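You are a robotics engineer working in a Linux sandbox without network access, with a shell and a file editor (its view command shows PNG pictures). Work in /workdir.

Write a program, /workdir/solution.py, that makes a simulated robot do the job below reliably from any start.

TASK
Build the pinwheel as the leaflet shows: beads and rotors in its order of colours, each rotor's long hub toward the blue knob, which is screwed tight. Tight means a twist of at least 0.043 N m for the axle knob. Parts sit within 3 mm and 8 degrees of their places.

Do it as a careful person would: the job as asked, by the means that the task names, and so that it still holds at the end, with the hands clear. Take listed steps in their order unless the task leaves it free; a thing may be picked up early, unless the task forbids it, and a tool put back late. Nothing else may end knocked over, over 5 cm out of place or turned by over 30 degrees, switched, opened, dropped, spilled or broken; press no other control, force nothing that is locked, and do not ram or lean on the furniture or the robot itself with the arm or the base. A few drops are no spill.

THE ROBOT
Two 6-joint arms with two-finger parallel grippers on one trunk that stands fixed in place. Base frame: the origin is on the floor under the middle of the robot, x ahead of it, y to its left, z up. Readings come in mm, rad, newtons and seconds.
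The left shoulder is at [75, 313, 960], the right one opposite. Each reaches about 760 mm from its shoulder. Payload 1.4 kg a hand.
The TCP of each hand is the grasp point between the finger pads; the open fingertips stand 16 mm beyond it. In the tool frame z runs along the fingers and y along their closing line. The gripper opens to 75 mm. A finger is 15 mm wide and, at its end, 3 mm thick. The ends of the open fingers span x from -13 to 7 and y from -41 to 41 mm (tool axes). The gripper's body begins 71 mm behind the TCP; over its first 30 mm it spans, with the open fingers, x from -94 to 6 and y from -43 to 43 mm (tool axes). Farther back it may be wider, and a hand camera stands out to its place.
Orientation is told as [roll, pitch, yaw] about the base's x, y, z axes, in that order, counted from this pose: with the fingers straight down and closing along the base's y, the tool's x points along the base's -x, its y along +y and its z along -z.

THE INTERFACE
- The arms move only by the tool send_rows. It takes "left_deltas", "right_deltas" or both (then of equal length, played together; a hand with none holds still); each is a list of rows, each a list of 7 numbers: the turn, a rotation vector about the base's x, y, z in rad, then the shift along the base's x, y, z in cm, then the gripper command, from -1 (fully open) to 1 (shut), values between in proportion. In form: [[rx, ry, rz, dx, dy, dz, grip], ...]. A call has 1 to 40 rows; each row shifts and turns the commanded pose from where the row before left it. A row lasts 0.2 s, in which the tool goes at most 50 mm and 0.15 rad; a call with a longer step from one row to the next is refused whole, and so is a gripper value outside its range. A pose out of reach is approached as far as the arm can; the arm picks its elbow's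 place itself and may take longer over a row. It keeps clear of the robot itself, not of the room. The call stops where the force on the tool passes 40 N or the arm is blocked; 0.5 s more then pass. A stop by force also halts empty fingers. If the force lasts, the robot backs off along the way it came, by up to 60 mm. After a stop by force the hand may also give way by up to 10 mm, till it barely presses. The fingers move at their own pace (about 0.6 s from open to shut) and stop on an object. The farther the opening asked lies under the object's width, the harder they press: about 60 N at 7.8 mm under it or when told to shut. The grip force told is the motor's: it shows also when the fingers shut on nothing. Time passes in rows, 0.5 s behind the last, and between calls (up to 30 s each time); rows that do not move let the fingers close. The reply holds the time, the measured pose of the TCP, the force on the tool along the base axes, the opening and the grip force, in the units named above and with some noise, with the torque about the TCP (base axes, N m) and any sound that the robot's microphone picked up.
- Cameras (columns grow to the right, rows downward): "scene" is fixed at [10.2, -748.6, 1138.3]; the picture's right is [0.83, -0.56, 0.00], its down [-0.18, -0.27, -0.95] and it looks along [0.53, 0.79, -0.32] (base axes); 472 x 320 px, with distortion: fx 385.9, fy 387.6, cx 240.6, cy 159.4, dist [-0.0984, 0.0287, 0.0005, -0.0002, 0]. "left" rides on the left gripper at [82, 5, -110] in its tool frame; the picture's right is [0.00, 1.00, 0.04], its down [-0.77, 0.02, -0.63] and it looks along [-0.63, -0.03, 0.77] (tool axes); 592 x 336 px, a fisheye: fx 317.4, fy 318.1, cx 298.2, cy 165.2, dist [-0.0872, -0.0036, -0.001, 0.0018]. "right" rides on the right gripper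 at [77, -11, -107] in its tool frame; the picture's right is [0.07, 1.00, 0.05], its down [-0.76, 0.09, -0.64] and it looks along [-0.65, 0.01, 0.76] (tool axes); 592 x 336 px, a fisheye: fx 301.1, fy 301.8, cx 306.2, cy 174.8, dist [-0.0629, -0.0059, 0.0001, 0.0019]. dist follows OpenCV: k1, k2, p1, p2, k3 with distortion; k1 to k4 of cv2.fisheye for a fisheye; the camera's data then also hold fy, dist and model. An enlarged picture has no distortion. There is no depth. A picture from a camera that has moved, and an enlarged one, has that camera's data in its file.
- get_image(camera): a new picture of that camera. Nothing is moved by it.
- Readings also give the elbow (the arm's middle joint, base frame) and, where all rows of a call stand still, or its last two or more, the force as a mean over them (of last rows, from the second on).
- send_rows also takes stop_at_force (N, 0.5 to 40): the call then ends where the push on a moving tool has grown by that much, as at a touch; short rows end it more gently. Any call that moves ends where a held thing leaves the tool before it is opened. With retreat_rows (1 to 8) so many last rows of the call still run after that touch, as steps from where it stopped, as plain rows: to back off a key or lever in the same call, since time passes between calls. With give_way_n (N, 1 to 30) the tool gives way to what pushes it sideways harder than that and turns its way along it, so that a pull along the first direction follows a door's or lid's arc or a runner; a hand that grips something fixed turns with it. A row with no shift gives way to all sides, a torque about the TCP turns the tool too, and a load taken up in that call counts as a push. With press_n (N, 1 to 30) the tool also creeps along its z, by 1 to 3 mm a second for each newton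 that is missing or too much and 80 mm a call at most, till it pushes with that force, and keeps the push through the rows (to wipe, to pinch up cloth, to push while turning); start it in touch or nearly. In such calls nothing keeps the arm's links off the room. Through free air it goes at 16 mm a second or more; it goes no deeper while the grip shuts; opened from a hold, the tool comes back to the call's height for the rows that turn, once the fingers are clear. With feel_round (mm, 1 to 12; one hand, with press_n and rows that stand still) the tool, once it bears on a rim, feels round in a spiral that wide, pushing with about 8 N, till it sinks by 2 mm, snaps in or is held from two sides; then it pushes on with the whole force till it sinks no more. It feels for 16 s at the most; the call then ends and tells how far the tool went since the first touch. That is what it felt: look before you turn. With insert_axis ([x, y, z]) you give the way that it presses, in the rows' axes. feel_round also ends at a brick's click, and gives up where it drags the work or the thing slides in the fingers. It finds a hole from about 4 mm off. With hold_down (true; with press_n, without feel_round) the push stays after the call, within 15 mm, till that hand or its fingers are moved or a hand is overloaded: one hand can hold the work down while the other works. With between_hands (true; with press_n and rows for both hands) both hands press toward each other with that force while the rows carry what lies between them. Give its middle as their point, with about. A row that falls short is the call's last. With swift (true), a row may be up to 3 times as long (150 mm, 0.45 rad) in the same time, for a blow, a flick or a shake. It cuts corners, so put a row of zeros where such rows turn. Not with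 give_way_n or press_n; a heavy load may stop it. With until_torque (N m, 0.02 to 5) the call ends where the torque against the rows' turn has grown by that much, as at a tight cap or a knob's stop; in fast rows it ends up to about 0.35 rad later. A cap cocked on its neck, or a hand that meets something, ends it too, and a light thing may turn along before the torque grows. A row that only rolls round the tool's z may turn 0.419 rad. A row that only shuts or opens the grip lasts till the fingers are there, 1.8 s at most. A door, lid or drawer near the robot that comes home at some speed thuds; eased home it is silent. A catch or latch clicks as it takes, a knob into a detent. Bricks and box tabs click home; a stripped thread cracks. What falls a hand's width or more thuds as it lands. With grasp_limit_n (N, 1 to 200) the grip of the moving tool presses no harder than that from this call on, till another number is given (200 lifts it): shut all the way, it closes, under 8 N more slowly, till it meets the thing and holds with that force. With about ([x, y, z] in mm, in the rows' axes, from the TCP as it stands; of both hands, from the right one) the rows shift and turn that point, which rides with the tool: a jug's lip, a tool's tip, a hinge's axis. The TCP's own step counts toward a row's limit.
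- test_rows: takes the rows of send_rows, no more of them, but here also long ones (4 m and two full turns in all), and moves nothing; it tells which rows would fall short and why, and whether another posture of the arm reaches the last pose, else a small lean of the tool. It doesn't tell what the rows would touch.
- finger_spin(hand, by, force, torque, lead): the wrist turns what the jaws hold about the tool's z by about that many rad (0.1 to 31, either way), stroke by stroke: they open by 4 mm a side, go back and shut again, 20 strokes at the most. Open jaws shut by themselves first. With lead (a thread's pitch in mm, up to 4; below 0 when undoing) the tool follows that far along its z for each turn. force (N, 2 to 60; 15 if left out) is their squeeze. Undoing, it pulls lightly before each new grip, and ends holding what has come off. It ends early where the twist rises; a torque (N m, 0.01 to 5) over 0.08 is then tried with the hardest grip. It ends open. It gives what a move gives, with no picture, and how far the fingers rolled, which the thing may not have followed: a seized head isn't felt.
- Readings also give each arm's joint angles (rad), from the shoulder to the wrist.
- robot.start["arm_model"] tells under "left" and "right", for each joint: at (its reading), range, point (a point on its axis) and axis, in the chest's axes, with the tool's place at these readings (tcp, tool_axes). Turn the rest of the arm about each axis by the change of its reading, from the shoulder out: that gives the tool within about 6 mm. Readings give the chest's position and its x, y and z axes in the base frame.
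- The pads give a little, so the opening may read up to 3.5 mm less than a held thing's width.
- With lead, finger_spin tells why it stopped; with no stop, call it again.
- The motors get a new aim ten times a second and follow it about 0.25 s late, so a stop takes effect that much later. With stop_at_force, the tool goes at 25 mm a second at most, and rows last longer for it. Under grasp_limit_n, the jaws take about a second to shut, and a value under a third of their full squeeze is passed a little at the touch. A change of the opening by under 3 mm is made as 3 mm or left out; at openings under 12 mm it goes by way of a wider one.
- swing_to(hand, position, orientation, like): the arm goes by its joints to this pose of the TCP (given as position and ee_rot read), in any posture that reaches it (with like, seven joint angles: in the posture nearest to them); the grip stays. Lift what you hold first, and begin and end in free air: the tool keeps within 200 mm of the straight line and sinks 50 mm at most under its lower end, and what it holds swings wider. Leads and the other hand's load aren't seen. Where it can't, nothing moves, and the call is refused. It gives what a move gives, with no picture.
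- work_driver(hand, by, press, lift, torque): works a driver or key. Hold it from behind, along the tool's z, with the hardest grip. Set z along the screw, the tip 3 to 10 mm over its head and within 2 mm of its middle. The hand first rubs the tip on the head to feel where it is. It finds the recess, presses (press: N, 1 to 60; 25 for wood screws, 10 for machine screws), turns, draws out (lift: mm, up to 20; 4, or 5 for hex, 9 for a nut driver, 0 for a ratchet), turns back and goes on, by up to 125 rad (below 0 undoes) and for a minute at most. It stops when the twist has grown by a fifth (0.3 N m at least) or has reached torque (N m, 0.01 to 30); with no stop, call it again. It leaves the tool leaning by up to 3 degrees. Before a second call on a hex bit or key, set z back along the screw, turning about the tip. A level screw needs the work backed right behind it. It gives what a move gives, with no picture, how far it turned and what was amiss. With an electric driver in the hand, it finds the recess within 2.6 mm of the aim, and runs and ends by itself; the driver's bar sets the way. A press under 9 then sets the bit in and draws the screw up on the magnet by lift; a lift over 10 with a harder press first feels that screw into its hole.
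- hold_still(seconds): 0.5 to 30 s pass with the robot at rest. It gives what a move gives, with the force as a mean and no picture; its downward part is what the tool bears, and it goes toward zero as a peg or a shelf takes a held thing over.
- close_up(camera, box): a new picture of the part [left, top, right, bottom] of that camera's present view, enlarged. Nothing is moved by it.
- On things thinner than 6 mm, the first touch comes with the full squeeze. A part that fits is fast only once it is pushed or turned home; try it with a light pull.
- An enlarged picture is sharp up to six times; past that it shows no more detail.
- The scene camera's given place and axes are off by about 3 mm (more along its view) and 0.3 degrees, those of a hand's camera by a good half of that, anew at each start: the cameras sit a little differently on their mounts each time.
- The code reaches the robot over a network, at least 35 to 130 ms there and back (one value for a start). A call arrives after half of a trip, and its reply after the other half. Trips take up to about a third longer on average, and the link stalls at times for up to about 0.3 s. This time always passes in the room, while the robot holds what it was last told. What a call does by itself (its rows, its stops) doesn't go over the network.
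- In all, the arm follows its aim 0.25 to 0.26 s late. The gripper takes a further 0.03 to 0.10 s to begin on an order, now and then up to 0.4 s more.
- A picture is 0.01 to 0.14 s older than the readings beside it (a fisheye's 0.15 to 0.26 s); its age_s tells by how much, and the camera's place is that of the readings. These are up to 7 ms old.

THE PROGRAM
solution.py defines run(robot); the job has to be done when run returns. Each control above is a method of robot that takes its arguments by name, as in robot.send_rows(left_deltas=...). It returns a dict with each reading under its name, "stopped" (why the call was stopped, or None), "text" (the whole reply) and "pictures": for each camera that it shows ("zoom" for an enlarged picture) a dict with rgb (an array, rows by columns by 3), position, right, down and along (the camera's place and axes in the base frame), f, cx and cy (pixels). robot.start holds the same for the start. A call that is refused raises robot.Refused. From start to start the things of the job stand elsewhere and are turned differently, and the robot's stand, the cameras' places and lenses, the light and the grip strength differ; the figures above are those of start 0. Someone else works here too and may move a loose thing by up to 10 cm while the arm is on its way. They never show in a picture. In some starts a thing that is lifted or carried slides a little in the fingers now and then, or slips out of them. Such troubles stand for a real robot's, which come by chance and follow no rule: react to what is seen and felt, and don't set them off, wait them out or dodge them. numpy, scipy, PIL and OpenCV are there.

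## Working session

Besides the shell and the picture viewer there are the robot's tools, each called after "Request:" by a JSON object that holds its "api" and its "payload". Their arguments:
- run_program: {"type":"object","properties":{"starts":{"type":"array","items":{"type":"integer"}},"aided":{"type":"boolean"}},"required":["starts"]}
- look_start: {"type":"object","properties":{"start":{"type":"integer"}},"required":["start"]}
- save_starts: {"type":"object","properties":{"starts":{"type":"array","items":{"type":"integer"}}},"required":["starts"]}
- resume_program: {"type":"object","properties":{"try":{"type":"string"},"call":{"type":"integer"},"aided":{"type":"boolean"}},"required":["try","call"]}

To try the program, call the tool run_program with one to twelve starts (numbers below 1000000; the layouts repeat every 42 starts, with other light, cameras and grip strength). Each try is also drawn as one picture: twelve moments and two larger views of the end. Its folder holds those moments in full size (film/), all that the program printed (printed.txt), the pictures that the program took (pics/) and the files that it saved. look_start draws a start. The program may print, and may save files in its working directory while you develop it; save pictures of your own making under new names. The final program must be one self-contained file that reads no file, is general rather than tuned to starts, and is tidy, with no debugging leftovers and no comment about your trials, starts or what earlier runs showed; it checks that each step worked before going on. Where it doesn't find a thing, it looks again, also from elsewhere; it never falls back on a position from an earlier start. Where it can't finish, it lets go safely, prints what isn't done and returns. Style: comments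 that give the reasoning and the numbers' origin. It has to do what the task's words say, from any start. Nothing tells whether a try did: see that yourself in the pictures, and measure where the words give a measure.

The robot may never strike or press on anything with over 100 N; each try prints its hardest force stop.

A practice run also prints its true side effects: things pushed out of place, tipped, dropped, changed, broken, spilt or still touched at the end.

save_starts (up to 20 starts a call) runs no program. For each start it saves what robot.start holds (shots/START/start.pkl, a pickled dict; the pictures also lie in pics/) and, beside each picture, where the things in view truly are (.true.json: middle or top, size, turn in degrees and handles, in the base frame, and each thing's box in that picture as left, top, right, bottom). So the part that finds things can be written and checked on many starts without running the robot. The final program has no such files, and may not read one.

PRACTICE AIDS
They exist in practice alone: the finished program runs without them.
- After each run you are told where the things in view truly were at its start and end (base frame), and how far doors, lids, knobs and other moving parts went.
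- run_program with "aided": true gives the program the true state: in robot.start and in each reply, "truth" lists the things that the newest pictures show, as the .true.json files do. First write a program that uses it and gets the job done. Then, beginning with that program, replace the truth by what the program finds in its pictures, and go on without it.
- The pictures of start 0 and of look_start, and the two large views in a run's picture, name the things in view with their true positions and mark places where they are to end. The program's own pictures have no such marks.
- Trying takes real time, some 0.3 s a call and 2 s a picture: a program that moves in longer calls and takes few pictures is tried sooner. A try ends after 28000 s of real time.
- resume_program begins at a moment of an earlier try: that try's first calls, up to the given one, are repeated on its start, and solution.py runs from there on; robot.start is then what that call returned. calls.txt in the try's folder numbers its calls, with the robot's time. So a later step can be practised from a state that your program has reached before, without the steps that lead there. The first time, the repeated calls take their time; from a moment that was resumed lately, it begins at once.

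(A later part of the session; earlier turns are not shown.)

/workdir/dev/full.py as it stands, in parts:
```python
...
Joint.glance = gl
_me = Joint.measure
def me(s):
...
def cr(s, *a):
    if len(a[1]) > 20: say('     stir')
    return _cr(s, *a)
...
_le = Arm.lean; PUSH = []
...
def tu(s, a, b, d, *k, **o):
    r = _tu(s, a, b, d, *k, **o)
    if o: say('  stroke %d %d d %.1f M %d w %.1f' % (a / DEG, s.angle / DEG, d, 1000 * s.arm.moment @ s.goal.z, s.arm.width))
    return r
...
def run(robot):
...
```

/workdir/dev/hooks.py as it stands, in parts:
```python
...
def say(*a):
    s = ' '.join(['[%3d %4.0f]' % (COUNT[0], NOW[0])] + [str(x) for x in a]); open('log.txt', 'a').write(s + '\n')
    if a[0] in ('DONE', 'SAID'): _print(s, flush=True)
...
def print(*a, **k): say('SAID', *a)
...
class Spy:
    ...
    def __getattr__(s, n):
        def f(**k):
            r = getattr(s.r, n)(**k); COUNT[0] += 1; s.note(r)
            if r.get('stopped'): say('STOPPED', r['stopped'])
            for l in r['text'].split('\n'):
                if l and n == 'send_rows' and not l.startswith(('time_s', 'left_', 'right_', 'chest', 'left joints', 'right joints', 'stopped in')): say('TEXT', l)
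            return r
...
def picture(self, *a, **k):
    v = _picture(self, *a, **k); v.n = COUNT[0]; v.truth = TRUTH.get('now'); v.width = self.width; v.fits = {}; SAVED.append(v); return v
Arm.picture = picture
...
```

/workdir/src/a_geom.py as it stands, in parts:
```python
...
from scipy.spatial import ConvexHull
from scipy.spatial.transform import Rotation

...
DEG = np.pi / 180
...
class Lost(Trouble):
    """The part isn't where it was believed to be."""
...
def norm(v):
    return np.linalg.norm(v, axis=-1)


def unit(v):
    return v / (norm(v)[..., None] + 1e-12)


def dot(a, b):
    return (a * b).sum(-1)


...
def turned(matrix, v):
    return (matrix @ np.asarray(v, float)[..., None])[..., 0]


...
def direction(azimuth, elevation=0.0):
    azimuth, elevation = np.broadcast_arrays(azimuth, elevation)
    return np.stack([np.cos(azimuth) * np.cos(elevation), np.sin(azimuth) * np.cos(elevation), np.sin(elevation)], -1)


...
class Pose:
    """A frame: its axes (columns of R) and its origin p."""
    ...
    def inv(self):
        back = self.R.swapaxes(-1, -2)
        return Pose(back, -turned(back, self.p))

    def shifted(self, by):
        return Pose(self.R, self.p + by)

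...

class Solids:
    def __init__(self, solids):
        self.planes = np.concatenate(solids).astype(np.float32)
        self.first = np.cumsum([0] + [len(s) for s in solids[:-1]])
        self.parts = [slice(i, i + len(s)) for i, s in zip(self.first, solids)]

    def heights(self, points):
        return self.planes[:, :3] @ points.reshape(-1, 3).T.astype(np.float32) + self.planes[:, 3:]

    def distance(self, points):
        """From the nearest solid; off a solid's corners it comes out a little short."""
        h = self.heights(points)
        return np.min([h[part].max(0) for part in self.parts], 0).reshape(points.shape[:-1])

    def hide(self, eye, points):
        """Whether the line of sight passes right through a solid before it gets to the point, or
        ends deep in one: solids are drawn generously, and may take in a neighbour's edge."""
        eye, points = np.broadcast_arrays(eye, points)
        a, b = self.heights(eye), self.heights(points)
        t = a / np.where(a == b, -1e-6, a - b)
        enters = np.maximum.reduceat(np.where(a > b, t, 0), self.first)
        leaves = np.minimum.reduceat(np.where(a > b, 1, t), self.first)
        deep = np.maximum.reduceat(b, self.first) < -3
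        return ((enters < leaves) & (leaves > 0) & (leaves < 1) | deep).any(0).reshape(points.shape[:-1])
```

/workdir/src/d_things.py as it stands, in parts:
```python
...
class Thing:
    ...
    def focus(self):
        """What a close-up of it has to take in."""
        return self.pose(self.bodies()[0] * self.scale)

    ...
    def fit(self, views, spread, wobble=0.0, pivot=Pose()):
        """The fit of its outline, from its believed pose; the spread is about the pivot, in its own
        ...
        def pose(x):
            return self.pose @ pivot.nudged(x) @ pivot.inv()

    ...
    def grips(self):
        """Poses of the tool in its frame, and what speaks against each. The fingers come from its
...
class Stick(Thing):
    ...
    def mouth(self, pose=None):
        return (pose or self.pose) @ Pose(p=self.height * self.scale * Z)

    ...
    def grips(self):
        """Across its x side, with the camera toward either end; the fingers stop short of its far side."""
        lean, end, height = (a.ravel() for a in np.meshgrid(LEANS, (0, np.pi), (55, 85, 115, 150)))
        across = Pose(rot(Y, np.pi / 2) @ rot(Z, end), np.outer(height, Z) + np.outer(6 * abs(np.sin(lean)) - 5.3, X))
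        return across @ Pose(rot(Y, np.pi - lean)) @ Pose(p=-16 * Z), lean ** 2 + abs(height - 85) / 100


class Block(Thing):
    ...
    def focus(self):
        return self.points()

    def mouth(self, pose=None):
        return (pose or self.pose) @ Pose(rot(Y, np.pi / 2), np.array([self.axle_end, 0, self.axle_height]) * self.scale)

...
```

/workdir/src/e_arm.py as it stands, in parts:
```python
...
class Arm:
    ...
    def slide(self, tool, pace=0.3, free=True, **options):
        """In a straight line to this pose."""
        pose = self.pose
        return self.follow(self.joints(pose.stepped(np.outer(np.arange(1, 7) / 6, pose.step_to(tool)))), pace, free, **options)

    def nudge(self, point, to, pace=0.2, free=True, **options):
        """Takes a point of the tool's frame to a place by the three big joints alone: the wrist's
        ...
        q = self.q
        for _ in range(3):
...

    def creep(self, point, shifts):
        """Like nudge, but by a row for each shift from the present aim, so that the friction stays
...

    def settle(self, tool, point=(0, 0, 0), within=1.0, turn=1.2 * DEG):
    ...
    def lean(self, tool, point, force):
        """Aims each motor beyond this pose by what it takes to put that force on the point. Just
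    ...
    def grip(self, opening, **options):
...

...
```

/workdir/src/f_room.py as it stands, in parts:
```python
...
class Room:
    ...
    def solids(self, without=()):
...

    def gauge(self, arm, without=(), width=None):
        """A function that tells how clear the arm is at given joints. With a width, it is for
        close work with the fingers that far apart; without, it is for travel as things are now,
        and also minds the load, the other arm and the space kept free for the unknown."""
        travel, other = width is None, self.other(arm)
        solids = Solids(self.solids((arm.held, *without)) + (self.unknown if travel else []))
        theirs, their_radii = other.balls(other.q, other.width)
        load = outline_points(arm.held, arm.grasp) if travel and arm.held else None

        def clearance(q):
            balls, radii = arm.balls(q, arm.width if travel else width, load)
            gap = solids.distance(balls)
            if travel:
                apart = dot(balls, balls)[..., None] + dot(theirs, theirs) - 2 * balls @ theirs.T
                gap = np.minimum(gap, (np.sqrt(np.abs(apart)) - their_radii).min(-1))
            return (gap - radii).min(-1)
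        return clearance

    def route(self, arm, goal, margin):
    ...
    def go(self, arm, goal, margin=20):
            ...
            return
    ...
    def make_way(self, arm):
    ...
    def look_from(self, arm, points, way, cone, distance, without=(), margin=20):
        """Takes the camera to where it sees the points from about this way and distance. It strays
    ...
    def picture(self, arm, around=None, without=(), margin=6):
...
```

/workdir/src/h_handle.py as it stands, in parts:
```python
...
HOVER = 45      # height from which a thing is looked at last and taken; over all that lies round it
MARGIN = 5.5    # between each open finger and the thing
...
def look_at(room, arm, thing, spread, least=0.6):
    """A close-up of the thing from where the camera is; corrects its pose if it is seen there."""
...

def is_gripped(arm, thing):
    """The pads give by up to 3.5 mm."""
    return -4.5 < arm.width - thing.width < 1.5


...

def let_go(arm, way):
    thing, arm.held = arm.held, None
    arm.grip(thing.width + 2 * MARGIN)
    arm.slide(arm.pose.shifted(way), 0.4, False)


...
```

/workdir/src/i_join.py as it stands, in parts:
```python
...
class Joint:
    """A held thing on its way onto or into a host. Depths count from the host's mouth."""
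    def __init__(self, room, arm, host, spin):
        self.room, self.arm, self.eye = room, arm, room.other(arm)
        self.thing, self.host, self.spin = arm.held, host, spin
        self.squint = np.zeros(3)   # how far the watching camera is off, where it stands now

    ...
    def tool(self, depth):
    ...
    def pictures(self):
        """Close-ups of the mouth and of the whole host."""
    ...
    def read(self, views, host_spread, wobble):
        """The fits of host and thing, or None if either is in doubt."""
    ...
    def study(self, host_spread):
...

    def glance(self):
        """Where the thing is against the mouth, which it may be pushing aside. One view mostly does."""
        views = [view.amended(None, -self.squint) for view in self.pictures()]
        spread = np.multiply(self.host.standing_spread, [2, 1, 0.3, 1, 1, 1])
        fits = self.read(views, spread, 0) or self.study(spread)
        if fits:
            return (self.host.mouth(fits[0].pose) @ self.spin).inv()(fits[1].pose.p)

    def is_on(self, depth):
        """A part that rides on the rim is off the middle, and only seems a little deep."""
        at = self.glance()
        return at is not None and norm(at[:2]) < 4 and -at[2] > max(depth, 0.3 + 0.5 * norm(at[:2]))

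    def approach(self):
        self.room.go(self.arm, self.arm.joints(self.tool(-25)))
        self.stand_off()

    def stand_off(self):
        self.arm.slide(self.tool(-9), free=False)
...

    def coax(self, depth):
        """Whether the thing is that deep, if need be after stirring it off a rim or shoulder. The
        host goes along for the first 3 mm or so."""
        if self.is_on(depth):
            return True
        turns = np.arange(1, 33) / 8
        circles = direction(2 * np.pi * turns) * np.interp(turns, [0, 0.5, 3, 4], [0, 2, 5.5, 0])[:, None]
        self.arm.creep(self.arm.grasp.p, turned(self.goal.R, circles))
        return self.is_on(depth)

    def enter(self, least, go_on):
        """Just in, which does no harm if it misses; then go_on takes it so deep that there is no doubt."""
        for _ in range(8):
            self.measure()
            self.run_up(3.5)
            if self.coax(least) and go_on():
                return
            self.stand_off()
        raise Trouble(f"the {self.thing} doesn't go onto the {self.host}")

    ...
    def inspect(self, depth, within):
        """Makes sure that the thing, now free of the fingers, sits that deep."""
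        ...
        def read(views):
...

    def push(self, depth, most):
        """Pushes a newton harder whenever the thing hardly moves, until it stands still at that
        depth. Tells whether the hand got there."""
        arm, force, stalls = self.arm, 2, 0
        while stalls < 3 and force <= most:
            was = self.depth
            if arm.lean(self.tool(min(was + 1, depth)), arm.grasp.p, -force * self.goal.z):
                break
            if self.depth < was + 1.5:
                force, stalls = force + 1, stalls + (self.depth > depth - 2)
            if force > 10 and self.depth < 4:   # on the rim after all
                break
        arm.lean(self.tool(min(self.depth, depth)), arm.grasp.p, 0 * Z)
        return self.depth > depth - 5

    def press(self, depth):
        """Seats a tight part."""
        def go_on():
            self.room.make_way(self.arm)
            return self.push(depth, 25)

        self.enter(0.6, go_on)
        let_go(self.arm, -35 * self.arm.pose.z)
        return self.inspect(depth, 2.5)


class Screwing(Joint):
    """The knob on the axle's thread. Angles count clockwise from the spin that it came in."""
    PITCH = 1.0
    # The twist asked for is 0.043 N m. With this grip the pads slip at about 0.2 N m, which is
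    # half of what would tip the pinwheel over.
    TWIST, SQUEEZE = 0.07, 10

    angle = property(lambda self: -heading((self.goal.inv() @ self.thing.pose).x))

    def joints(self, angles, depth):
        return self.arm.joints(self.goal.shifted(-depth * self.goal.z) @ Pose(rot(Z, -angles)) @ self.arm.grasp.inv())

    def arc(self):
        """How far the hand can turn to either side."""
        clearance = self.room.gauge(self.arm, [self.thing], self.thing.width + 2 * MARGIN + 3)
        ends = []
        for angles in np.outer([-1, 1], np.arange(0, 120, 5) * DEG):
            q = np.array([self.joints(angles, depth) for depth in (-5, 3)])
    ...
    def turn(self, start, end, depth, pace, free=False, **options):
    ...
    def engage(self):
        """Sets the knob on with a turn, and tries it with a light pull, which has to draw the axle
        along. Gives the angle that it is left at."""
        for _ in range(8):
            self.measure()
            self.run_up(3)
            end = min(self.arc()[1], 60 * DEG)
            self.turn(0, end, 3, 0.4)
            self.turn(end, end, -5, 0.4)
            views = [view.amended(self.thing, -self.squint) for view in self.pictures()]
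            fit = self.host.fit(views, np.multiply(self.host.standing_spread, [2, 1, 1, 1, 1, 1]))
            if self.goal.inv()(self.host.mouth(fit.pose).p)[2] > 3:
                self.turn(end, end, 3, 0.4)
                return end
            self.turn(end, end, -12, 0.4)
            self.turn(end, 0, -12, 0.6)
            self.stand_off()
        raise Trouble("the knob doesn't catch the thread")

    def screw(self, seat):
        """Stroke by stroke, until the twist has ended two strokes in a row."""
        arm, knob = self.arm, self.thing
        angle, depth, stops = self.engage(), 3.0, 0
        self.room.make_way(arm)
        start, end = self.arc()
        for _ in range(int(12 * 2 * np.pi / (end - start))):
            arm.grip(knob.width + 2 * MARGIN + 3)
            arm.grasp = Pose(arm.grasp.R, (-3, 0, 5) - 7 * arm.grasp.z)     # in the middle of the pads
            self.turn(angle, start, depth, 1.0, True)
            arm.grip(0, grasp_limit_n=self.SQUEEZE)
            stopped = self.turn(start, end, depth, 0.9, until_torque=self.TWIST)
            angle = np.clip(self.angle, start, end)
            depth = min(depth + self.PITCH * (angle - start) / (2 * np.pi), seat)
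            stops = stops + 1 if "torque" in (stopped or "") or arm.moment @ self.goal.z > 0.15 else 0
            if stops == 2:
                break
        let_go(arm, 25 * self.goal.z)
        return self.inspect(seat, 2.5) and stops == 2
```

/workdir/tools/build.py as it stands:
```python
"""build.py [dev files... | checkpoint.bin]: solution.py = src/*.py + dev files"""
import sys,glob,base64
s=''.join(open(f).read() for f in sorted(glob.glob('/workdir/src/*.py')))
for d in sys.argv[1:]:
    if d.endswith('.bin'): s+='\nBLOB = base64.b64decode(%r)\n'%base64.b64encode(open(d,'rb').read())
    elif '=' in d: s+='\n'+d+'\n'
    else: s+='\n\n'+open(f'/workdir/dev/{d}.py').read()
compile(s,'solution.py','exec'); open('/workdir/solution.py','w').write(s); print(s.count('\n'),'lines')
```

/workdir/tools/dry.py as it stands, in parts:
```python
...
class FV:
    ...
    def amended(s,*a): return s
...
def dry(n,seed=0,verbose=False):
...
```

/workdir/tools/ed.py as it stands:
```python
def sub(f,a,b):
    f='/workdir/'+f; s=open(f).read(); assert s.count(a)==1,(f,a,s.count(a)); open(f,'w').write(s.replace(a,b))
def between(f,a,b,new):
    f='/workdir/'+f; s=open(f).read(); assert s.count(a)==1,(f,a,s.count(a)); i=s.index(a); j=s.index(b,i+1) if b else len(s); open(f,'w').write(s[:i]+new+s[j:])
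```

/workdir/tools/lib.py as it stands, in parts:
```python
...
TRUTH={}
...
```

```bash
cd /workdir && python - <<'E'
exec(open('tools/ed.py').read())
between('src/a_geom.py','class Solids:',None,'''def in_chunks(function, size, *stacks):
    """Keeps the function's intermediate arrays small."""
    return np.concatenate([function(*(s[i:i + size] for s in stacks)) for i in range(0, max(len(stacks[0]), 1), size)])


class Solids:
    def __init__(self, solids):
        self.planes = np.concatenate(solids).astype(np.float32)
        ends = np.cumsum([len(s) for s in solids])
        self.parts = [slice(end - len(s), end) for end, s in zip(ends, solids)]

    def heights(self, points):
        return self.planes[:, :3] @ points.T.astype(np.float32) + self.planes[:, 3:]

    def tops(self, values):
        """Of a value per plane, the largest per solid."""
        return np.array([values[part].max(0) for part in self.parts])

    def distance(self, points):
        """From the nearest solid; off a solid's corners it comes out a little short."""
        return in_chunks(lambda some: self.tops(self.heights(some)).min(0), 3000, points.reshape(-1, 3)).reshape(points.shape[:-1])

    def hide(self, eye, points):
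        """Whether the line of sight passes right through a solid before it gets to the point, or
        ends deep in one: solids are drawn generously, and may take in a neighbour's edge."""
        def hidden(starts, ends):
            a, b = self.heights(starts), self.heights(ends)
            t = a / np.where(a == b, -1e-6, a - b)
            enters, leaves = self.tops(np.where(a > b, t, 0)), -self.tops(np.where(a > b, -1, -t))
            return ((enters < leaves) & (leaves > 0) & (leaves < 1) | (self.tops(b) < -3)).any(0)

        eye, points = np.broadcast_arrays(eye, points)
        return in_chunks(hidden, 2000, eye.reshape(-1, 3), points.reshape(-1, 3)).reshape(points.shape[:-1])
''')
sub('src/f_room.py',"        return clearance\n","        return lambda q: in_chunks(clearance, 20, q.reshape(-1, 6)).reshape(q.shape[:-1])\n")
sub('src/f_room.py','''        def clearance(q):
            balls, radii = arm.balls(q, arm.width if travel else width, load)
            gap = solids.distance(balls)
            if travel:
                apart = dot(balls, balls)[..., None] + dot(theirs, theirs) - 2 * balls @ theirs.T
                gap = np.minimum(gap, (np.sqrt(np.abs(apart)) - their_radii).min(-1))
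            return (gap - radii).min(-1)
        return lambda q: in_chunks(clearance, 20, q.reshape(-1, 6)).reshape(q.shape[:-1])
''','''        def clearance(q):
            balls, radii = arm.balls(q, arm.width if travel else width, load)
            gap = solids.distance(balls)
            if travel:
                apart = in_chunks(lambda some: (cdist(some, theirs) - their_radii).min(1), 2000, balls.reshape(-1, 3))
                gap = np.minimum(gap, apart.reshape(gap.shape))
            return (gap - radii).min(-1)
        return clearance
''')
sub('src/a_geom.py',"from scipy.spatial.transform","from scipy.spatial.distance import cdist\nfrom scipy.spatial.transform")
sub('dev/hooks.py',"v.fits = {}; SAVED.append(v); return v","v.fits = {}; w = copy.copy(v); w.rgb = w.image = None; SAVED.append(w); return v")
sub('dev/hooks.py',"'stopped in')","'stopped in', 'stops so far')")
sub('dev/hooks.py',"say('STOPPED', r['stopped'])","say('STOPPED', r['stopped'][:75])")
sub('dev/hooks.py',"say('TEXT', l)","say('TEXT', l[:150])")
E
python - <<'E'
import resource,subprocess
subprocess.run('OMP_NUM_THREADS=1 python tools/dry.py 3 | cut -c1-50',shell=True); print(resource.getrusage(resource.RUSAGE_CHILDREN).ru_maxrss/1000,'MB')
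E
grep CHECK runs/042_start10/log.txt
cat > dev/p1.py <<'E'
def tstick(s):
    v = s.room.picture(s.eye); T = TRUTH['now']; a = [t for t in T if t['name'] == 'square stick'][0]; f = [t for t in T if 'foot' in t['name']][0]
    return 'true depth %.0f tilt %s yaw %s foot %s %s' % (f['foot_top_z'][1] - a['foot_top_z'][0], a['tilt'], (a['yaw'] - f['yaw'] + 45) % 90 - 45, f['centre'], f['tilt'])
def push(s, depth, most):
    arm = s.arm
    for force in (4, 4, 6, 6, 8, 10, 12):
        _le(arm, s.tool(min(s.depth + 1, depth)), arm.grasp.p, -force * s.goal.z); d0 = s.depth
        turns = np.arange(1, 17) / 8
        circles = direction(2 * np.pi * turns) * np.interp(turns, [0, 0.4, 1.6, 2], [0, 3, 3, 0])[:, None]
        arm.creep(8 * Z, circles)
        l = arm.robot.last; say('F', force, '%.1f %.1f' % (d0, s.depth), l[arm.side + '_wrist_force'], tstick(s))
        if s.depth > 12: break
    _le(arm, s.tool(min(s.depth, depth)), arm.grasp.p, 0 * Z); say('relaxed %.1f' % s.depth, tstick(s))
    arm.held = None; arm.grip(25); say('open', tstick(s)); raise SystemError
Joint.push = push
E
python tools/build.py hooks full p1 runs/042_start10/cp_s0.bin
```

```text
3 0 [527. -79.] ok 24s |sti r2.3 |bea l2.5 |bea l2
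161.252 MB
[139  336] CHECKPOINT s0
2162 lines
```

Request:
{"api": "resume_program", "payload": {"try": "042_start10", "call": 139, "aided": true}}

```text
start 10: the program ran to its end; ended at 475 s after 86 calls; force stops 0; side effects: the hand isn't clear of pinwheel stick; picture: runs/043_start10/film.png
truly, at the start (base frame, mm): pinwheel foot middle [465.0, -66.0, 763.0], turned -148.0 degrees; square stick middle [401.0, 138.0, 764.0], turned -71.0 degrees; axle block middle [385.0, 205.0, 766.0], turned -71.0 degrees; pinwheel rotor middle [508.0, -251.0, 764.0], turned -41.0 degrees; large bead middle [495.0, 400.0, 762.0], turned 50.0 degrees; pinwheel rotor middle [407.0, -419.0, 764.0], turned 152.0 degrees; large bead middle [373.0, 281.0, 766.0], turned 140.0 degrees; pinwheel rotor middle [366.0, -309.0, 765.0], turned -43.0 degrees; large bead middle [316.0, 401.0, 762.0], turned 54.0 degrees; axle spacer middle [244.0, 237.0, 756.0], turned 156.0 degrees; axle spacer middle [269.0, 160.0, 756.0], turned 2.0 degrees; axle knob middle [658.0, -280.0, 754.0], turned -131.0 degrees; stick parts tray middle [370.0, 228.0, 756.0], turned -71.0 degrees; rotor tray middle [478.0, -320.0, 754.0], turned -78.0 degrees; pinwheel leaflet middle [720.0, 64.0, 879.0], turned -80.0 degrees
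truly, at the end (base frame, mm): pinwheel foot middle [463.0, -64.0, 763.0], turned -147.0 degrees; square stick middle [463.0, -64.0, 848.0], turned -147.0 degrees; axle block middle [385.0, 205.0, 766.0], turned -71.0 degrees; pinwheel rotor middle [508.0, -251.0, 764.0], turned -41.0 degrees; large bead middle [495.0, 400.0, 762.0], turned 50.0 degrees; pinwheel rotor middle [407.0, -419.0, 764.0], turned 152.0 degrees; large bead middle [373.0, 281.0, 766.0], turned 140.0 degrees; pinwheel rotor middle [366.0, -309.0, 765.0], turned -43.0 degrees; large bead middle [316.0, 401.0, 762.0], turned 54.0 degrees; axle spacer middle [244.0, 237.0, 756.0], turned 156.0 degrees; axle spacer middle [269.0, 160.0, 756.0], turned 2.0 degrees; axle knob middle [658.0, -280.0, 754.0], turned -131.0 degrees; pinwheel leaflet middle [720.0, 64.0, 879.0], turned -80.0 degrees; rotor tray middle [478.0, -320.0, 754.0], turned -78.0 degrees; stick parts tray middle [370.0, 228.0, 756.0], turned -71.0 degrees
[225  474] SAID SystemError
```

```bash
cd /workdir && ls -d runs/043*; grep -v "^ " runs/043*/log.txt | cut -c1-200
```

```text
runs/043_start10
[139  337] CHECKPOINT s0
[147  350] picked wooden stick left [11.5 -0.  89.9] [-0.9 -0.  -0.3] w 11.2 11.8 cost 1.5
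[162  381]   measured host [0.4 0.1 0.3] [-0. -0.  0.] grasp [-1.   0.2 -0.9] [2.8 0.8 2. ]
[171  390]   glance [-1.  -4.  -1.9] believed [-1.1  0.1 -2.2]
[171  390]      stir
[174  398]   glance [-0.4 -2.8 -1.4] believed [-3.8  0.6 -1.3]
[181  408]   measured host [-0.   0.2  0.2] [ 0.  -0.  -0.1] grasp [ 2.1  1.2 -4.2] [-1.2  1.4 -1.2]
[190  418]   glance [-0.2  0.7 -0.6] believed [-0.2 -0.2 -2.4]
[190  418]      stir
[193  426]   glance [-4.  -1.5  1. ] believed [-4.5 -2.4 -0.6]
[200  436]   measured host [-0.2  0.2  0. ] [0.1 0.  0.1] grasp [ 0.9  0.2 -3.3] [ 0.2  1.2 -0.1]
[208  444]   glance [-0.7 -2.  -1.9] believed [-0.9 -0.2 -1.2]
[212  454] F 4 2.9 4.1 [0.5, -0.1, 4.1] true depth 4 tilt 178 yaw 1.0 foot [464.0, -65.0, 763.0] 0
[215  460] F 4 5.2 7.4 [0.7, -0.5, 6.1] true depth 7 tilt 178 yaw 1.0 foot [463.0, -64.0, 763.0] 0
[218  465] F 6 9.2 10.2 [0.9, 0.0, 9.1] true depth 9 tilt 178 yaw 0.0 foot [463.0, -64.0, 763.0] 0
[221  470] F 6 11.6 12.4 [-3.4, 3.6, 12.1] true depth 11 tilt 178 yaw 0.0 foot [463.0, -64.0, 763.0] 0
[223  473] relaxed 12.6 true depth 11 tilt 178 yaw 0.0 foot [463.0, -64.0, 763.0] 0
[225  474] open true depth 24 tilt 180 yaw 0.0 foot [463.0, -64.0, 763.0] 0
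[225  474] Traceback (most recent call last):
SystemError

[225  474] SAID SystemError
```

```bash
cd /workdir && python - <<'E'
exec(open('tools/ed.py').read())
between('src/i_join.py','    def glance(self):','    def approach','''    def glance(self):
        """Where the thing is against the mouth, which it may be pushing aside. One view mostly does."""
        views = [view.amended(None, -self.squint) for view in self.pictures()]
        fits = self.read(views, self.sway, 0) or self.study(self.sway)
        if fits:
            return (self.host.mouth(fits[0].pose) @ self.spin).inv()(fits[1].pose.p)

    def mouth_now(self):
        views = [view.amended(self.thing, -self.squint) for view in self.pictures()]
        return self.host.mouth(self.host.fit(views, self.sway).pose)

    def is_on(self, depth):
        """A part that rides on the rim is off the middle, and only seems a little deep. One that is
        well on may be hidden, but then the arm's readings tell its place well enough."""
        at = self.glance() if depth < 5 else self.mouth_now().inv()(self.thing.pose.p)
        return at is not None and norm(at[:2]) < 5 and -at[2] > max(depth, 0.3 + 0.5 * norm(at[:2]))

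''')
sub('src/i_join.py','''        self.squint = np.zeros(3)   # how''','''        self.sway = np.multiply(host.standing_spread, [2, 1, 0.3, 1, 1, 1])     # the host's spread when it is touched
        self.squint = np.zeros(3)   # how''')
between('src/i_join.py','    def coax(self, depth):','    def enter','''    def stir(self, point, radii):
        """Takes a point of the tool round the axis, in circles that pass through these radii."""
        turns = np.arange(1, 8 * len(radii) + 9) / 8
        circles = direction(2 * np.pi * turns) * np.interp(turns, range(len(radii) + 2), [0, *radii, 0])[:, None]
        self.arm.creep(point, turned(self.goal.R, circles))

    def coax(self, depth):
        """Whether the thing is that deep, if need be after stirring it off a rim or shoulder. The
        host goes along for the first 3 mm or so."""
        if self.is_on(depth):
            return True
        self.stir(self.arm.grasp.p, (2.7, 4.1, 5.5))
        return self.is_on(depth)

''')
between('src/i_join.py','    def push(self, depth, most):','class Screwing','''    def push(self, depth, most):
        """Pushes a newton harder whenever the thing hardly moves, until it stands still at that
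        depth. A square part wedges when the hand is a hair to one side; wiggling frees it."""
        arm, force, stalls = self.arm, 2, 0
        while stalls < 3 and force <= most:
            was = self.depth
            if arm.lean(self.tool(min(was + 1, depth)), arm.grasp.p, -force * self.goal.z):
                break
            if self.depth < min(was + 1.5, depth - 2) and force > 3:
                self.stir(8 * Z, (2.5, 2.5))
            if self.depth < was + 1.5:
                force, stalls = force + 1, stalls + (self.depth > depth - 2)
        arm.lean(self.tool(min(self.depth, depth)), arm.grasp.p, 0 * Z)

    def press(self, depth):
        """Seats a close-fitting part. From 8 mm on it stands by itself, and mostly drops home when let go."""
        def go_on():
            self.room.make_way(arm)
            self.push(depth, 8)
            return self.depth > 8

        arm = self.arm
        self.enter(0.6, go_on)
        for most in 8, 12, 16, None:
            let_go(arm, -35 * arm.pose.z)
            home = self.inspect(depth, 2.5)
            if home or not most:
                return home
            self.room.make_way(arm)
            seize(self.room, arm, self.thing, arm.grasp.inv(), -35 * (self.thing.pose @ arm.grasp.inv()).z)
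            self.push(depth, most)


''')
between('src/i_join.py',"            views = [view.amended(self.thing, -self.squint) for view in self.pictures()]\n            fit = self.host.fit(views, np.multiply","                self.turn(end, end, 3, 0.4)","            if self.goal.inv()(self.mouth_now().p)[2] > 3:\n")
between('src/i_join.py','    def screw(self, seat):',None,'''    def screw(self, seat):
        """Stroke by stroke. Where the twist rises, a little more shows whether the knob is tight:
        the pads then slip, and the twist stays."""
        arm, knob, more = self.arm, self.thing, 12 * DEG
        angle, depth, tight = self.engage(), 3.0, False
        self.room.make_way(arm)
        start, end = self.arc()
        for _ in range(int(12 * 2 * np.pi / max(end - start - more, more))):
            arm.grip(knob.width + 2 * MARGIN + 3)
            arm.grasp = Pose(arm.grasp.R, (-3, 0, 5) - 7 * arm.grasp.z)     # in the middle of the pads
            self.turn(angle, start, depth, 1.0, True)
            arm.grip(0, grasp_limit_n=self.SQUEEZE)
            stopped = self.turn(start, end - more, depth, 0.9, until_torque=self.TWIST)
            angle = np.clip(self.angle, start, end)
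            if stopped or self.twist > self.TWIST:
                self.turn(angle, angle + more, depth, 0.3)
                angle, tight = angle + more, self.twist > 0.043 + self.FRICTION
            depth = min(depth + self.PITCH * (angle - start) / (2 * np.pi), seat)
            if tight:
                break
        let_go(arm, 25 * self.goal.z)
        return self.inspect(seat, 2.5) and tight
''')
sub('src/i_join.py','''    TWIST, SQUEEZE = 0.07, 10

''','''    TWIST, SQUEEZE = 0.07, 10
    FRICTION = 0.08     # the most that the twist reads while the knob turns freely

    twist = property(lambda self: self.arm.moment @ self.goal.z)
''')
between('src/h_handle.py','def is_gripped','def let_go','''def seize(room, arm, thing, grip, way):
    """Closes the fingers on the thing, coming from that way."""
    tool = thing.pose @ grip
    if norm(arm.pose.p - tool.p - way) > 15:
        room.go(arm, arm.joints(tool.shifted(way)))
    arm.grip(thing.width + 2 * MARGIN)
    arm.slide(tool.shifted(25 * unit(way)))
    arm.settle(tool.shifted(25 * unit(way)), 16 * Z, 1.5)
    arm.slide(tool, 0.2, False)
    for _ in range(2):
        if norm(arm.pose(16 * Z) - tool(16 * Z)) > 1.2:
            arm.nudge(16 * Z, tool(16 * Z), free=False)
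    arm.grip(0, grasp_limit_n=thing.squeeze)
    if not -4.5 < arm.width - thing.width < 1.5:    # the pads give by up to 3.5 mm
        arm.grip(max(arm.width, thing.width) + 2 * MARGIN)
        arm.slide(tool.shifted(way), free=False)
        raise Lost(f"the fingers missed the {thing}")
    arm.held, arm.grasp = thing, arm.pose.inv() @ thing.pose
    arm.grasp = arm.grasp.shifted(-Y * (arm.grasp @ grip).p[1])     # the jaws have centred it


def pick(room, thing, here, there):
    """Takes the thing in the way that suits both choices best. Gives the arm, and the pose there."""
    best = np.unravel_index((here.cost + there.cost).argmin(), here.cost.shape)
    arm, grip, thing.pose = room.arms[best[0]], here.grips[best[1]], here.poses[best]
    room.make_way(arm)
    arm.opening = 60
    hover = (thing.pose @ grip).shifted(HOVER * Z)
    if Solids(room.solids([thing])).hide((hover @ arm.mount).p, thing.focus()).mean() > 0.3:
        room.look_from(arm, thing.focus(), Z, 0.25, 170, [thing])
    else:
        room.go(arm, arm.joints(hover))
    if not look_at(room, arm, thing, thing.lying_spread):
        raise Lost(f"the {thing} isn't where it was")
    seize(room, arm, thing, grip, HOVER * Z)
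    arm.slide((thing.pose @ grip).shifted(HOVER * Z), free=False)
    return arm, there.poses[best]


''')
sub('dev/full.py',"    if o: say('  stroke","    if o and (r or s.twist > 0.05) or k[0] == 0.3: say('  stroke")
sub('dev/full.py',"_me = Joint.measure","_mn = Joint.mouth_now\ndef mn(s): r = _mn(s); say('  deep', (r @ s.spin).inv()(s.thing.pose.p), 'believed', s.goal.inv()(s.thing.pose.p)); return r\nJoint.mouth_now = mn\n_me = Joint.measure")
sub('dev/full.py',"len(a[1]) > 20","len(a[1]) > 30")
E
for s in 0 1 2 3 5 8 10 12; do echo -n "$s: "; grep "find" runs/042_start$s/log.txt | sed 's/ [ 0-9]*\] find/]/' | tr -s ' ' | tr '\n' ';'; echo; done
```

```text
0: [] green bead True 8 [541.8 329.9 751.5];[] white bead False 6 [286. 421.4 747.8];[158] white bead False 4 [306. 397.4 747.8];[179] white bead False 6 [ 298. -610.6 747.8];[196] white bead False 2 [548. 155.4 752.8];[220] white bead False 8 [ 540. -118.6 752.8];
1: 
2: [] brown block True 12 [320.4 114.1 744.2];[138] blue knob False 4 [ 602. -454. 739.3];[158] blue knob False 4 [226. 80. 739.3];
3: [101] brown block False 10 [505.9 -5.2 749. ];[140] blue knob False 4 [ 594. -389.1 752.1];[163] blue knob False 4 [566. 370.9 747.1];
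5: [102] brown block True 10 [541. 312.5 739.5];[141] blue knob False 4 [ 754. -270.2 734.6];[160] blue knob False 4 [196. 417.8 734.6];[180] blue knob False 5 [ 754. -270.2 734.6];[197] blue knob False 2 [568. 435.8 739.6];
8: [] brown block False 8 [450. -27.2 747.7];[135] blue knob False 4 [ 500. -565.2 747.7];[156] brown block True 6 [533.1 65.1 748.4];[156] blue knob False 0 [ 500. -565.2 747.7];[173] blue knob False 2 [ 502. -565.2 747.7];[188] blue knob False 0 [438. 66.8 747.7];
10: 
12: 
```

```bash
cd /workdir && wc -l src/*.py dev/*.py tools/* && cat src/a_geom.py src/b_view.py
```

```text
   174 src/a_geom.py
   114 src/b_view.py
   128 src/c_fit.py
   373 src/d_things.py
   261 src/e_arm.py
   159 src/f_room.py
   143 src/g_calibrate.py
   142 src/h_handle.py
   294 src/i_join.py
   147 src/j_survey.py
    89 src/k_build.py
    43 dev/aid.py
    12 dev/e0.py
    35 dev/e1.py
    56 dev/e2.py
    65 dev/e3.py
    16 dev/e4.py
    61 dev/e5.py
    36 dev/e6.py
    17 dev/e7.py
    22 dev/e8.py
     9 dev/e9.py
    55 dev/full.py
    79 dev/hooks.py
    16 dev/j1.py
    12 dev/j2.py
    15 dev/p1.py
    26 dev/s1.py
     8 tools/build.py
    36 tools/cal1.py
    40 tools/cal2.py
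    27 tools/cal3.py
     9 tools/cal4.py
    19 tools/cal5.py
    15 tools/cam.py
    11 tools/dbg.py
    89 tools/dry.py
     3 tools/dryall.sh
     4 tools/ed.py
    32 tools/kin.py
    38 tools/lib.py
    15 tools/mont.py
    11 tools/plot.py
    45 tools/sel.py
     7 tools/truth.py
  3008 total
import copy
import itertools
import time

import cv2
import numpy as np
from scipy import ndimage
from scipy.optimize import least_squares
from scipy.spatial import ConvexHull
from scipy.spatial.distance import cdist
from scipy.spatial.transform import Rotation

X, Y, Z = np.eye(3)
DEG = np.pi / 180
RANDOM = np.random.default_rng(0)


class Trouble(Exception):
    """A step didn't work; the message says which."""


class NoWay(Trouble):
    """The planners found nothing."""


class Lost(Trouble):
    """The part isn't where it was believed to be."""


# ---------------------------------------------------------------- geometry
# Lengths are in mm and angles in rad. Most functions also take stacks of their arguments,
# so that the planners can weigh thousands of poses at once.

def norm(v):
    return np.linalg.norm(v, axis=-1)


def unit(v):
    return v / (norm(v)[..., None] + 1e-12)


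def dot(a, b):
    return (a * b).sum(-1)


def rot(axis, angle=1.0):
    vector = np.asarray(axis, float) * np.asarray(angle)[..., None]
    if vector.ndim == 1:
        return cv2.Rodrigues(vector)[0]
    return Rotation.from_rotvec(vector.reshape(-1, 3)).as_matrix().reshape(vector.shape + (3,))


def rotvec(matrix):
    return Rotation.from_matrix(matrix.reshape(-1, 3, 3)).as_rotvec().reshape(matrix.shape[:-1])


def turned(matrix, v):
    return (matrix @ np.asarray(v, float)[..., None])[..., 0]


def angle_between(a, b):
    return np.arctan2(norm(np.cross(a, b)), dot(a, b))


def turn_onto(a, b):
    """The smallest turn that takes direction a into direction b."""
    return rot(unit(np.cross(a, b)), angle_between(a, b))


def heading(v):
    return np.arctan2(v[..., 1], v[..., 0])


def direction(azimuth, elevation=0.0):
    azimuth, elevation = np.broadcast_arrays(azimuth, elevation)
    return np.stack([np.cos(azimuth) * np.cos(elevation), np.sin(azimuth) * np.cos(elevation), np.sin(elevation)], -1)


def wrap(angle, period=2 * np.pi):
    return (angle + period / 2) % period - period / 2


def corners(low, high):
    return np.array(list(itertools.product(*zip(low, high))), float)


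class Pose:
    """A frame: its axes (columns of R) and its origin p."""

    def __init__(self, R=np.eye(3), p=(0, 0, 0)):
        stack = np.broadcast_shapes(np.shape(R)[:-2], np.shape(p)[:-1])
        self.R = np.array(np.broadcast_to(R, stack + (3, 3)), float)
        self.p = np.array(np.broadcast_to(p, stack + (3,)), float)

    def __matmul__(self, other):
        return Pose(self.R @ other.R, turned(self.R, other.p) + self.p)

    def __call__(self, points):
        if np.ndim(points) == 1:
            return turned(self.R, points) + self.p
        return np.asarray(points, float) @ self.R.swapaxes(-1, -2) + self.p[..., None, :]

    def __getitem__(self, i):
        return Pose(self.R[i], self.p[i])

    x = property(lambda self: self.R[..., 0])
    y = property(lambda self: self.R[..., 1])
    z = property(lambda self: self.R[..., 2])

    def inv(self):
        back = self.R.swapaxes(-1, -2)
        return Pose(back, -turned(back, self.p))

    def shifted(self, by):
        return Pose(self.R, self.p + by)

    def nudged(self, d):
        """Shifted by d[:3] and turned by d[3:6], both in its own axes."""
        d = np.asarray(d, float)
        return self @ Pose(rot(d[..., 3:6]), d[..., :3])

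    def step_to(self, other):
        """Shift and turn that lead to the other frame, in the outer axes."""
        return np.concatenate([other.p - self.p, rotvec(other.R @ self.R.swapaxes(-1, -2))], -1)

    def stepped(self, d):
        return Pose(rot(d[..., 3:6]) @ self.R, self.p + d[..., :3])


# A solid is a convex body, kept as the planes that bound it.

def hull(points):
    return np.unique(ConvexHull(points).equations.round(4), axis=0)


def drum(radius, low, high):
    """The corners of an eight-sided prism round an upright cylinder."""
    rim = direction(np.arange(8) * 45 * DEG) * radius / np.cos(22.5 * DEG)
    return np.vstack([rim + low * Z, rim + high * Z])


def in_chunks(function, size, *stacks):
    """Keeps the function's intermediate arrays small."""
    return np.concatenate([function(*(s[i:i + size] for s in stacks)) for i in range(0, max(len(stacks[0]), 1), size)])


class Solids:
    def __init__(self, solids):
        self.planes = np.concatenate(solids).astype(np.float32)
        ends = np.cumsum([len(s) for s in solids])
        self.parts = [slice(end - len(s), end) for end, s in zip(ends, solids)]

    def heights(self, points):
        return self.planes[:, :3] @ points.T.astype(np.float32) + self.planes[:, 3:]

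    def tops(self, values):
        """Of a value per plane, the largest per solid."""
        return np.array([values[part].max(0) for part in self.parts])

    def distance(self, points):
        """From the nearest solid; off a solid's corners it comes out a little short."""
        return in_chunks(lambda some: self.tops(self.heights(some)).min(0), 3000, points.reshape(-1, 3)).reshape(points.shape[:-1])

    def hide(self, eye, points):
        """Whether the line of sight passes right through a solid before it gets to the point, or
        ends deep in one: solids are drawn generously, and may take in a neighbour's edge."""
        def hidden(starts, ends):
            a, b = self.heights(starts), self.heights(ends)
            t = a / np.where(a == b, -1e-6, a - b)
            enters, leaves = self.tops(np.where(a > b, t, 0)), -self.tops(np.where(a > b, -1, -t))
            return ((enters < leaves) & (leaves > 0) & (leaves < 1) | (self.tops(b) < -3)).any(0)

        eye, points = np.broadcast_arrays(eye, points)
        return in_chunks(hidden, 2000, eye.reshape(-1, 3), points.reshape(-1, 3)).reshape(points.shape[:-1])


# ---------------------------------------------------------------- pictures

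class View:
    """A picture with its lens and the place that we believe it was taken from."""

    def __init__(self, picture):
        self.rgb = picture["rgb"]
        self.image = self.rgb.astype(np.float32)
        self.size = np.array(self.rgb.shape[1::-1])
        self.f = np.array([picture["f"], picture.get("fy", picture["f"])])
        self.centre = np.array([picture["cx"], picture["cy"]])
        self.lens, self.dist = picture.get("model"), picture.get("dist")
        axes = np.array([picture["right"], picture["down"], picture["along"]]).T
        self.told = Pose(Rotation.from_matrix(axes).as_matrix(), picture["position"])
        self.pose = self.told
        self.screens = []   # solids that are known to stand in the way

    def bend(self, c):
        """Points in the camera's axes to distorted, normalised picture coordinates."""
        k = self.dist
        if self.lens == "fisheye":
            r = np.hypot(c[..., 0], c[..., 1]) + 1e-9
            t = np.arctan2(r, c[..., 2])
            s = np.minimum(t, 1.4) ** 2     # the polynomial means nothing beyond the lens's rim
            return c[..., :2] * (t * (1 + s * (k[0] + s * (k[1] + s * (k[2] + s * k[3])))) / r)[..., None]
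        u = c[..., :2] / np.maximum(c[..., 2:], 1e-3)
        if self.lens == "radial":           # the tangential terms stay under 0.3 px
            s = np.minimum((u ** 2).sum(-1, keepdims=True), 1.0)
            u = u * (1 + s * (k[0] + s * (k[1] + s * k[4])))
        return u

    def project(self, points, pose=None):
        return self.bend((pose or self.pose).inv()(points)) * self.f + self.centre

    def rays(self, pixels):
        want = (np.asarray(pixels, float) - self.centre) / self.f
        r = np.linalg.norm(want, axis=-1, keepdims=True) + 1e-9
        t = np.linspace(0, 1.4, 400)
        t = np.interp(r, self.bend(np.c_[np.sin(t), 0 * t, np.cos(t)])[:, 0], t)
        return np.concatenate([want / r * np.sin(t), np.cos(t)], -1) @ self.pose.R.T

    def on_plane(self, pixels, point, normal=Z):
        d = self.rays(pixels)
        return self.pose.p + d * ((point - self.pose.p) @ normal / (d @ normal))[..., None]

    def amended(self, screen, shift=0.0):
        """A copy with one more thing in the way, and its place corrected."""
        view = copy.copy(self)
        view.pose, view.screens = self.pose.shifted(shift), self.screens + (screen.solids() if screen else [])
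        return view

    def hidden(self, points):
        return Solids(self.screens).hide(self.pose.p, points) if self.screens else np.zeros(points.shape[:-1], bool)

    def inside(self, pixels, margin=0):
        return ((pixels >= margin) & (pixels <= self.size - 1 - margin)).all(-1)

    def sample(self, pixels, image=None):
        image = self.image if image is None else image
        flat = pixels.reshape(-1, pixels.shape[-2], 2).astype(np.float32)
        out = cv2.remap(image, flat, None, cv2.INTER_LINEAR, borderMode=cv2.BORDER_REPLICATE)
        return out.reshape(pixels.shape[:-1] + image.shape[2:])


def colour_axes(rgb):
    """Brightness, red over green and green over blue, as logarithms: shade and colour cast
    then only add a constant, and drop out of differences."""
    c = np.log(rgb + 12.0)
    return np.stack([c.mean(-1), c[..., 0] - c[..., 1], c[..., 1] - c[..., 2]], -1)


class Map:
    """A part of the table, as some views show it."""

    def __init__(self, views, low, high, step):
        x, y = np.meshgrid(np.arange(low[0], high[0], step), np.arange(low[1], high[1], step), indexing="ij")
        self.views, self.grid, self.step, self.levels = views, np.stack([x, y, 0 * x], -1), step, {}

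    def level(self, height):
        """The views laid flat onto that level and blended, the steepest counting most; NaN where none shows it."""
        if height not in self.levels:
            points = self.grid + height * Z
            colour, total = np.zeros(points.shape), np.zeros(points.shape[:2])
            for view in self.views:
                pixels, sight = view.project(points), unit(points - view.pose.p)
                known = view.inside(pixels, 2) & (sight @ view.pose.z > 0.55) & (sight[..., 2] < -0.4)
                known[known] = ~view.hidden(points[known])
                change = colour_axes(view.sample(pixels)) - colour
                if (known & (total > 0)).any():     # each picture has its own exposure and colour cast
                    change -= np.median(change[known & (total > 0)], 0)
                weight = np.minimum(ndimage.distance_transform_edt(known) * self.step / 30, 1) ** 2 * sight[..., 2] ** 10
                total += weight
                colour += change * (weight / (total + 1e-12))[..., None]
            self.levels[height] = np.where(total[..., None] > 0, colour, np.nan)
        return self.levels[height]

    def matches(self, marks, turns, floor):
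        """Scores (1 at most) and poses on the floor at which the marks are seen, best first. A mark
        is (inner, outer, cue): pairs of points on one level whose colours differ as the cue says."""
        scores = np.zeros((len(turns), *self.grid.shape[:2]), np.float32)
        for inner, outer, cue in marks:
            pad = int(norm(np.vstack([inner, outer])).max() / self.step) + 1
            value = np.float32(self.level(3 * round((floor + inner[0, 2]) / 3)) @ unit(np.array(cue, float)))
            shifted = np.lib.stride_tricks.sliding_window_view(np.pad(value, pad, constant_values=np.nan), value.shape)
            for score, turn in zip(scores, turns):
                i, o = (np.rint(turned(rot(Z, turn), p) / self.step).astype(int).T + pad for p in (inner, outer))
                change = np.nan_to_num(shifted[i[0], i[1]] - shifted[o[0], o[1]])
                score += (change / (np.abs(change) + 0.12)).sum(0) / sum(len(mark[0]) for mark in marks)
        best = scores.max(0)
        top = best == ndimage.maximum_filter(best, int(22 / self.step) | 1)
        found = zip(best[top], np.asarray(turns)[scores.argmax(0)[top]], self.grid[top] + floor * Z)
        return [(score, Pose(rot(Z, turn), place)) for score, turn, place in sorted(found, key=lambda f: -f[0])[:8]]
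```

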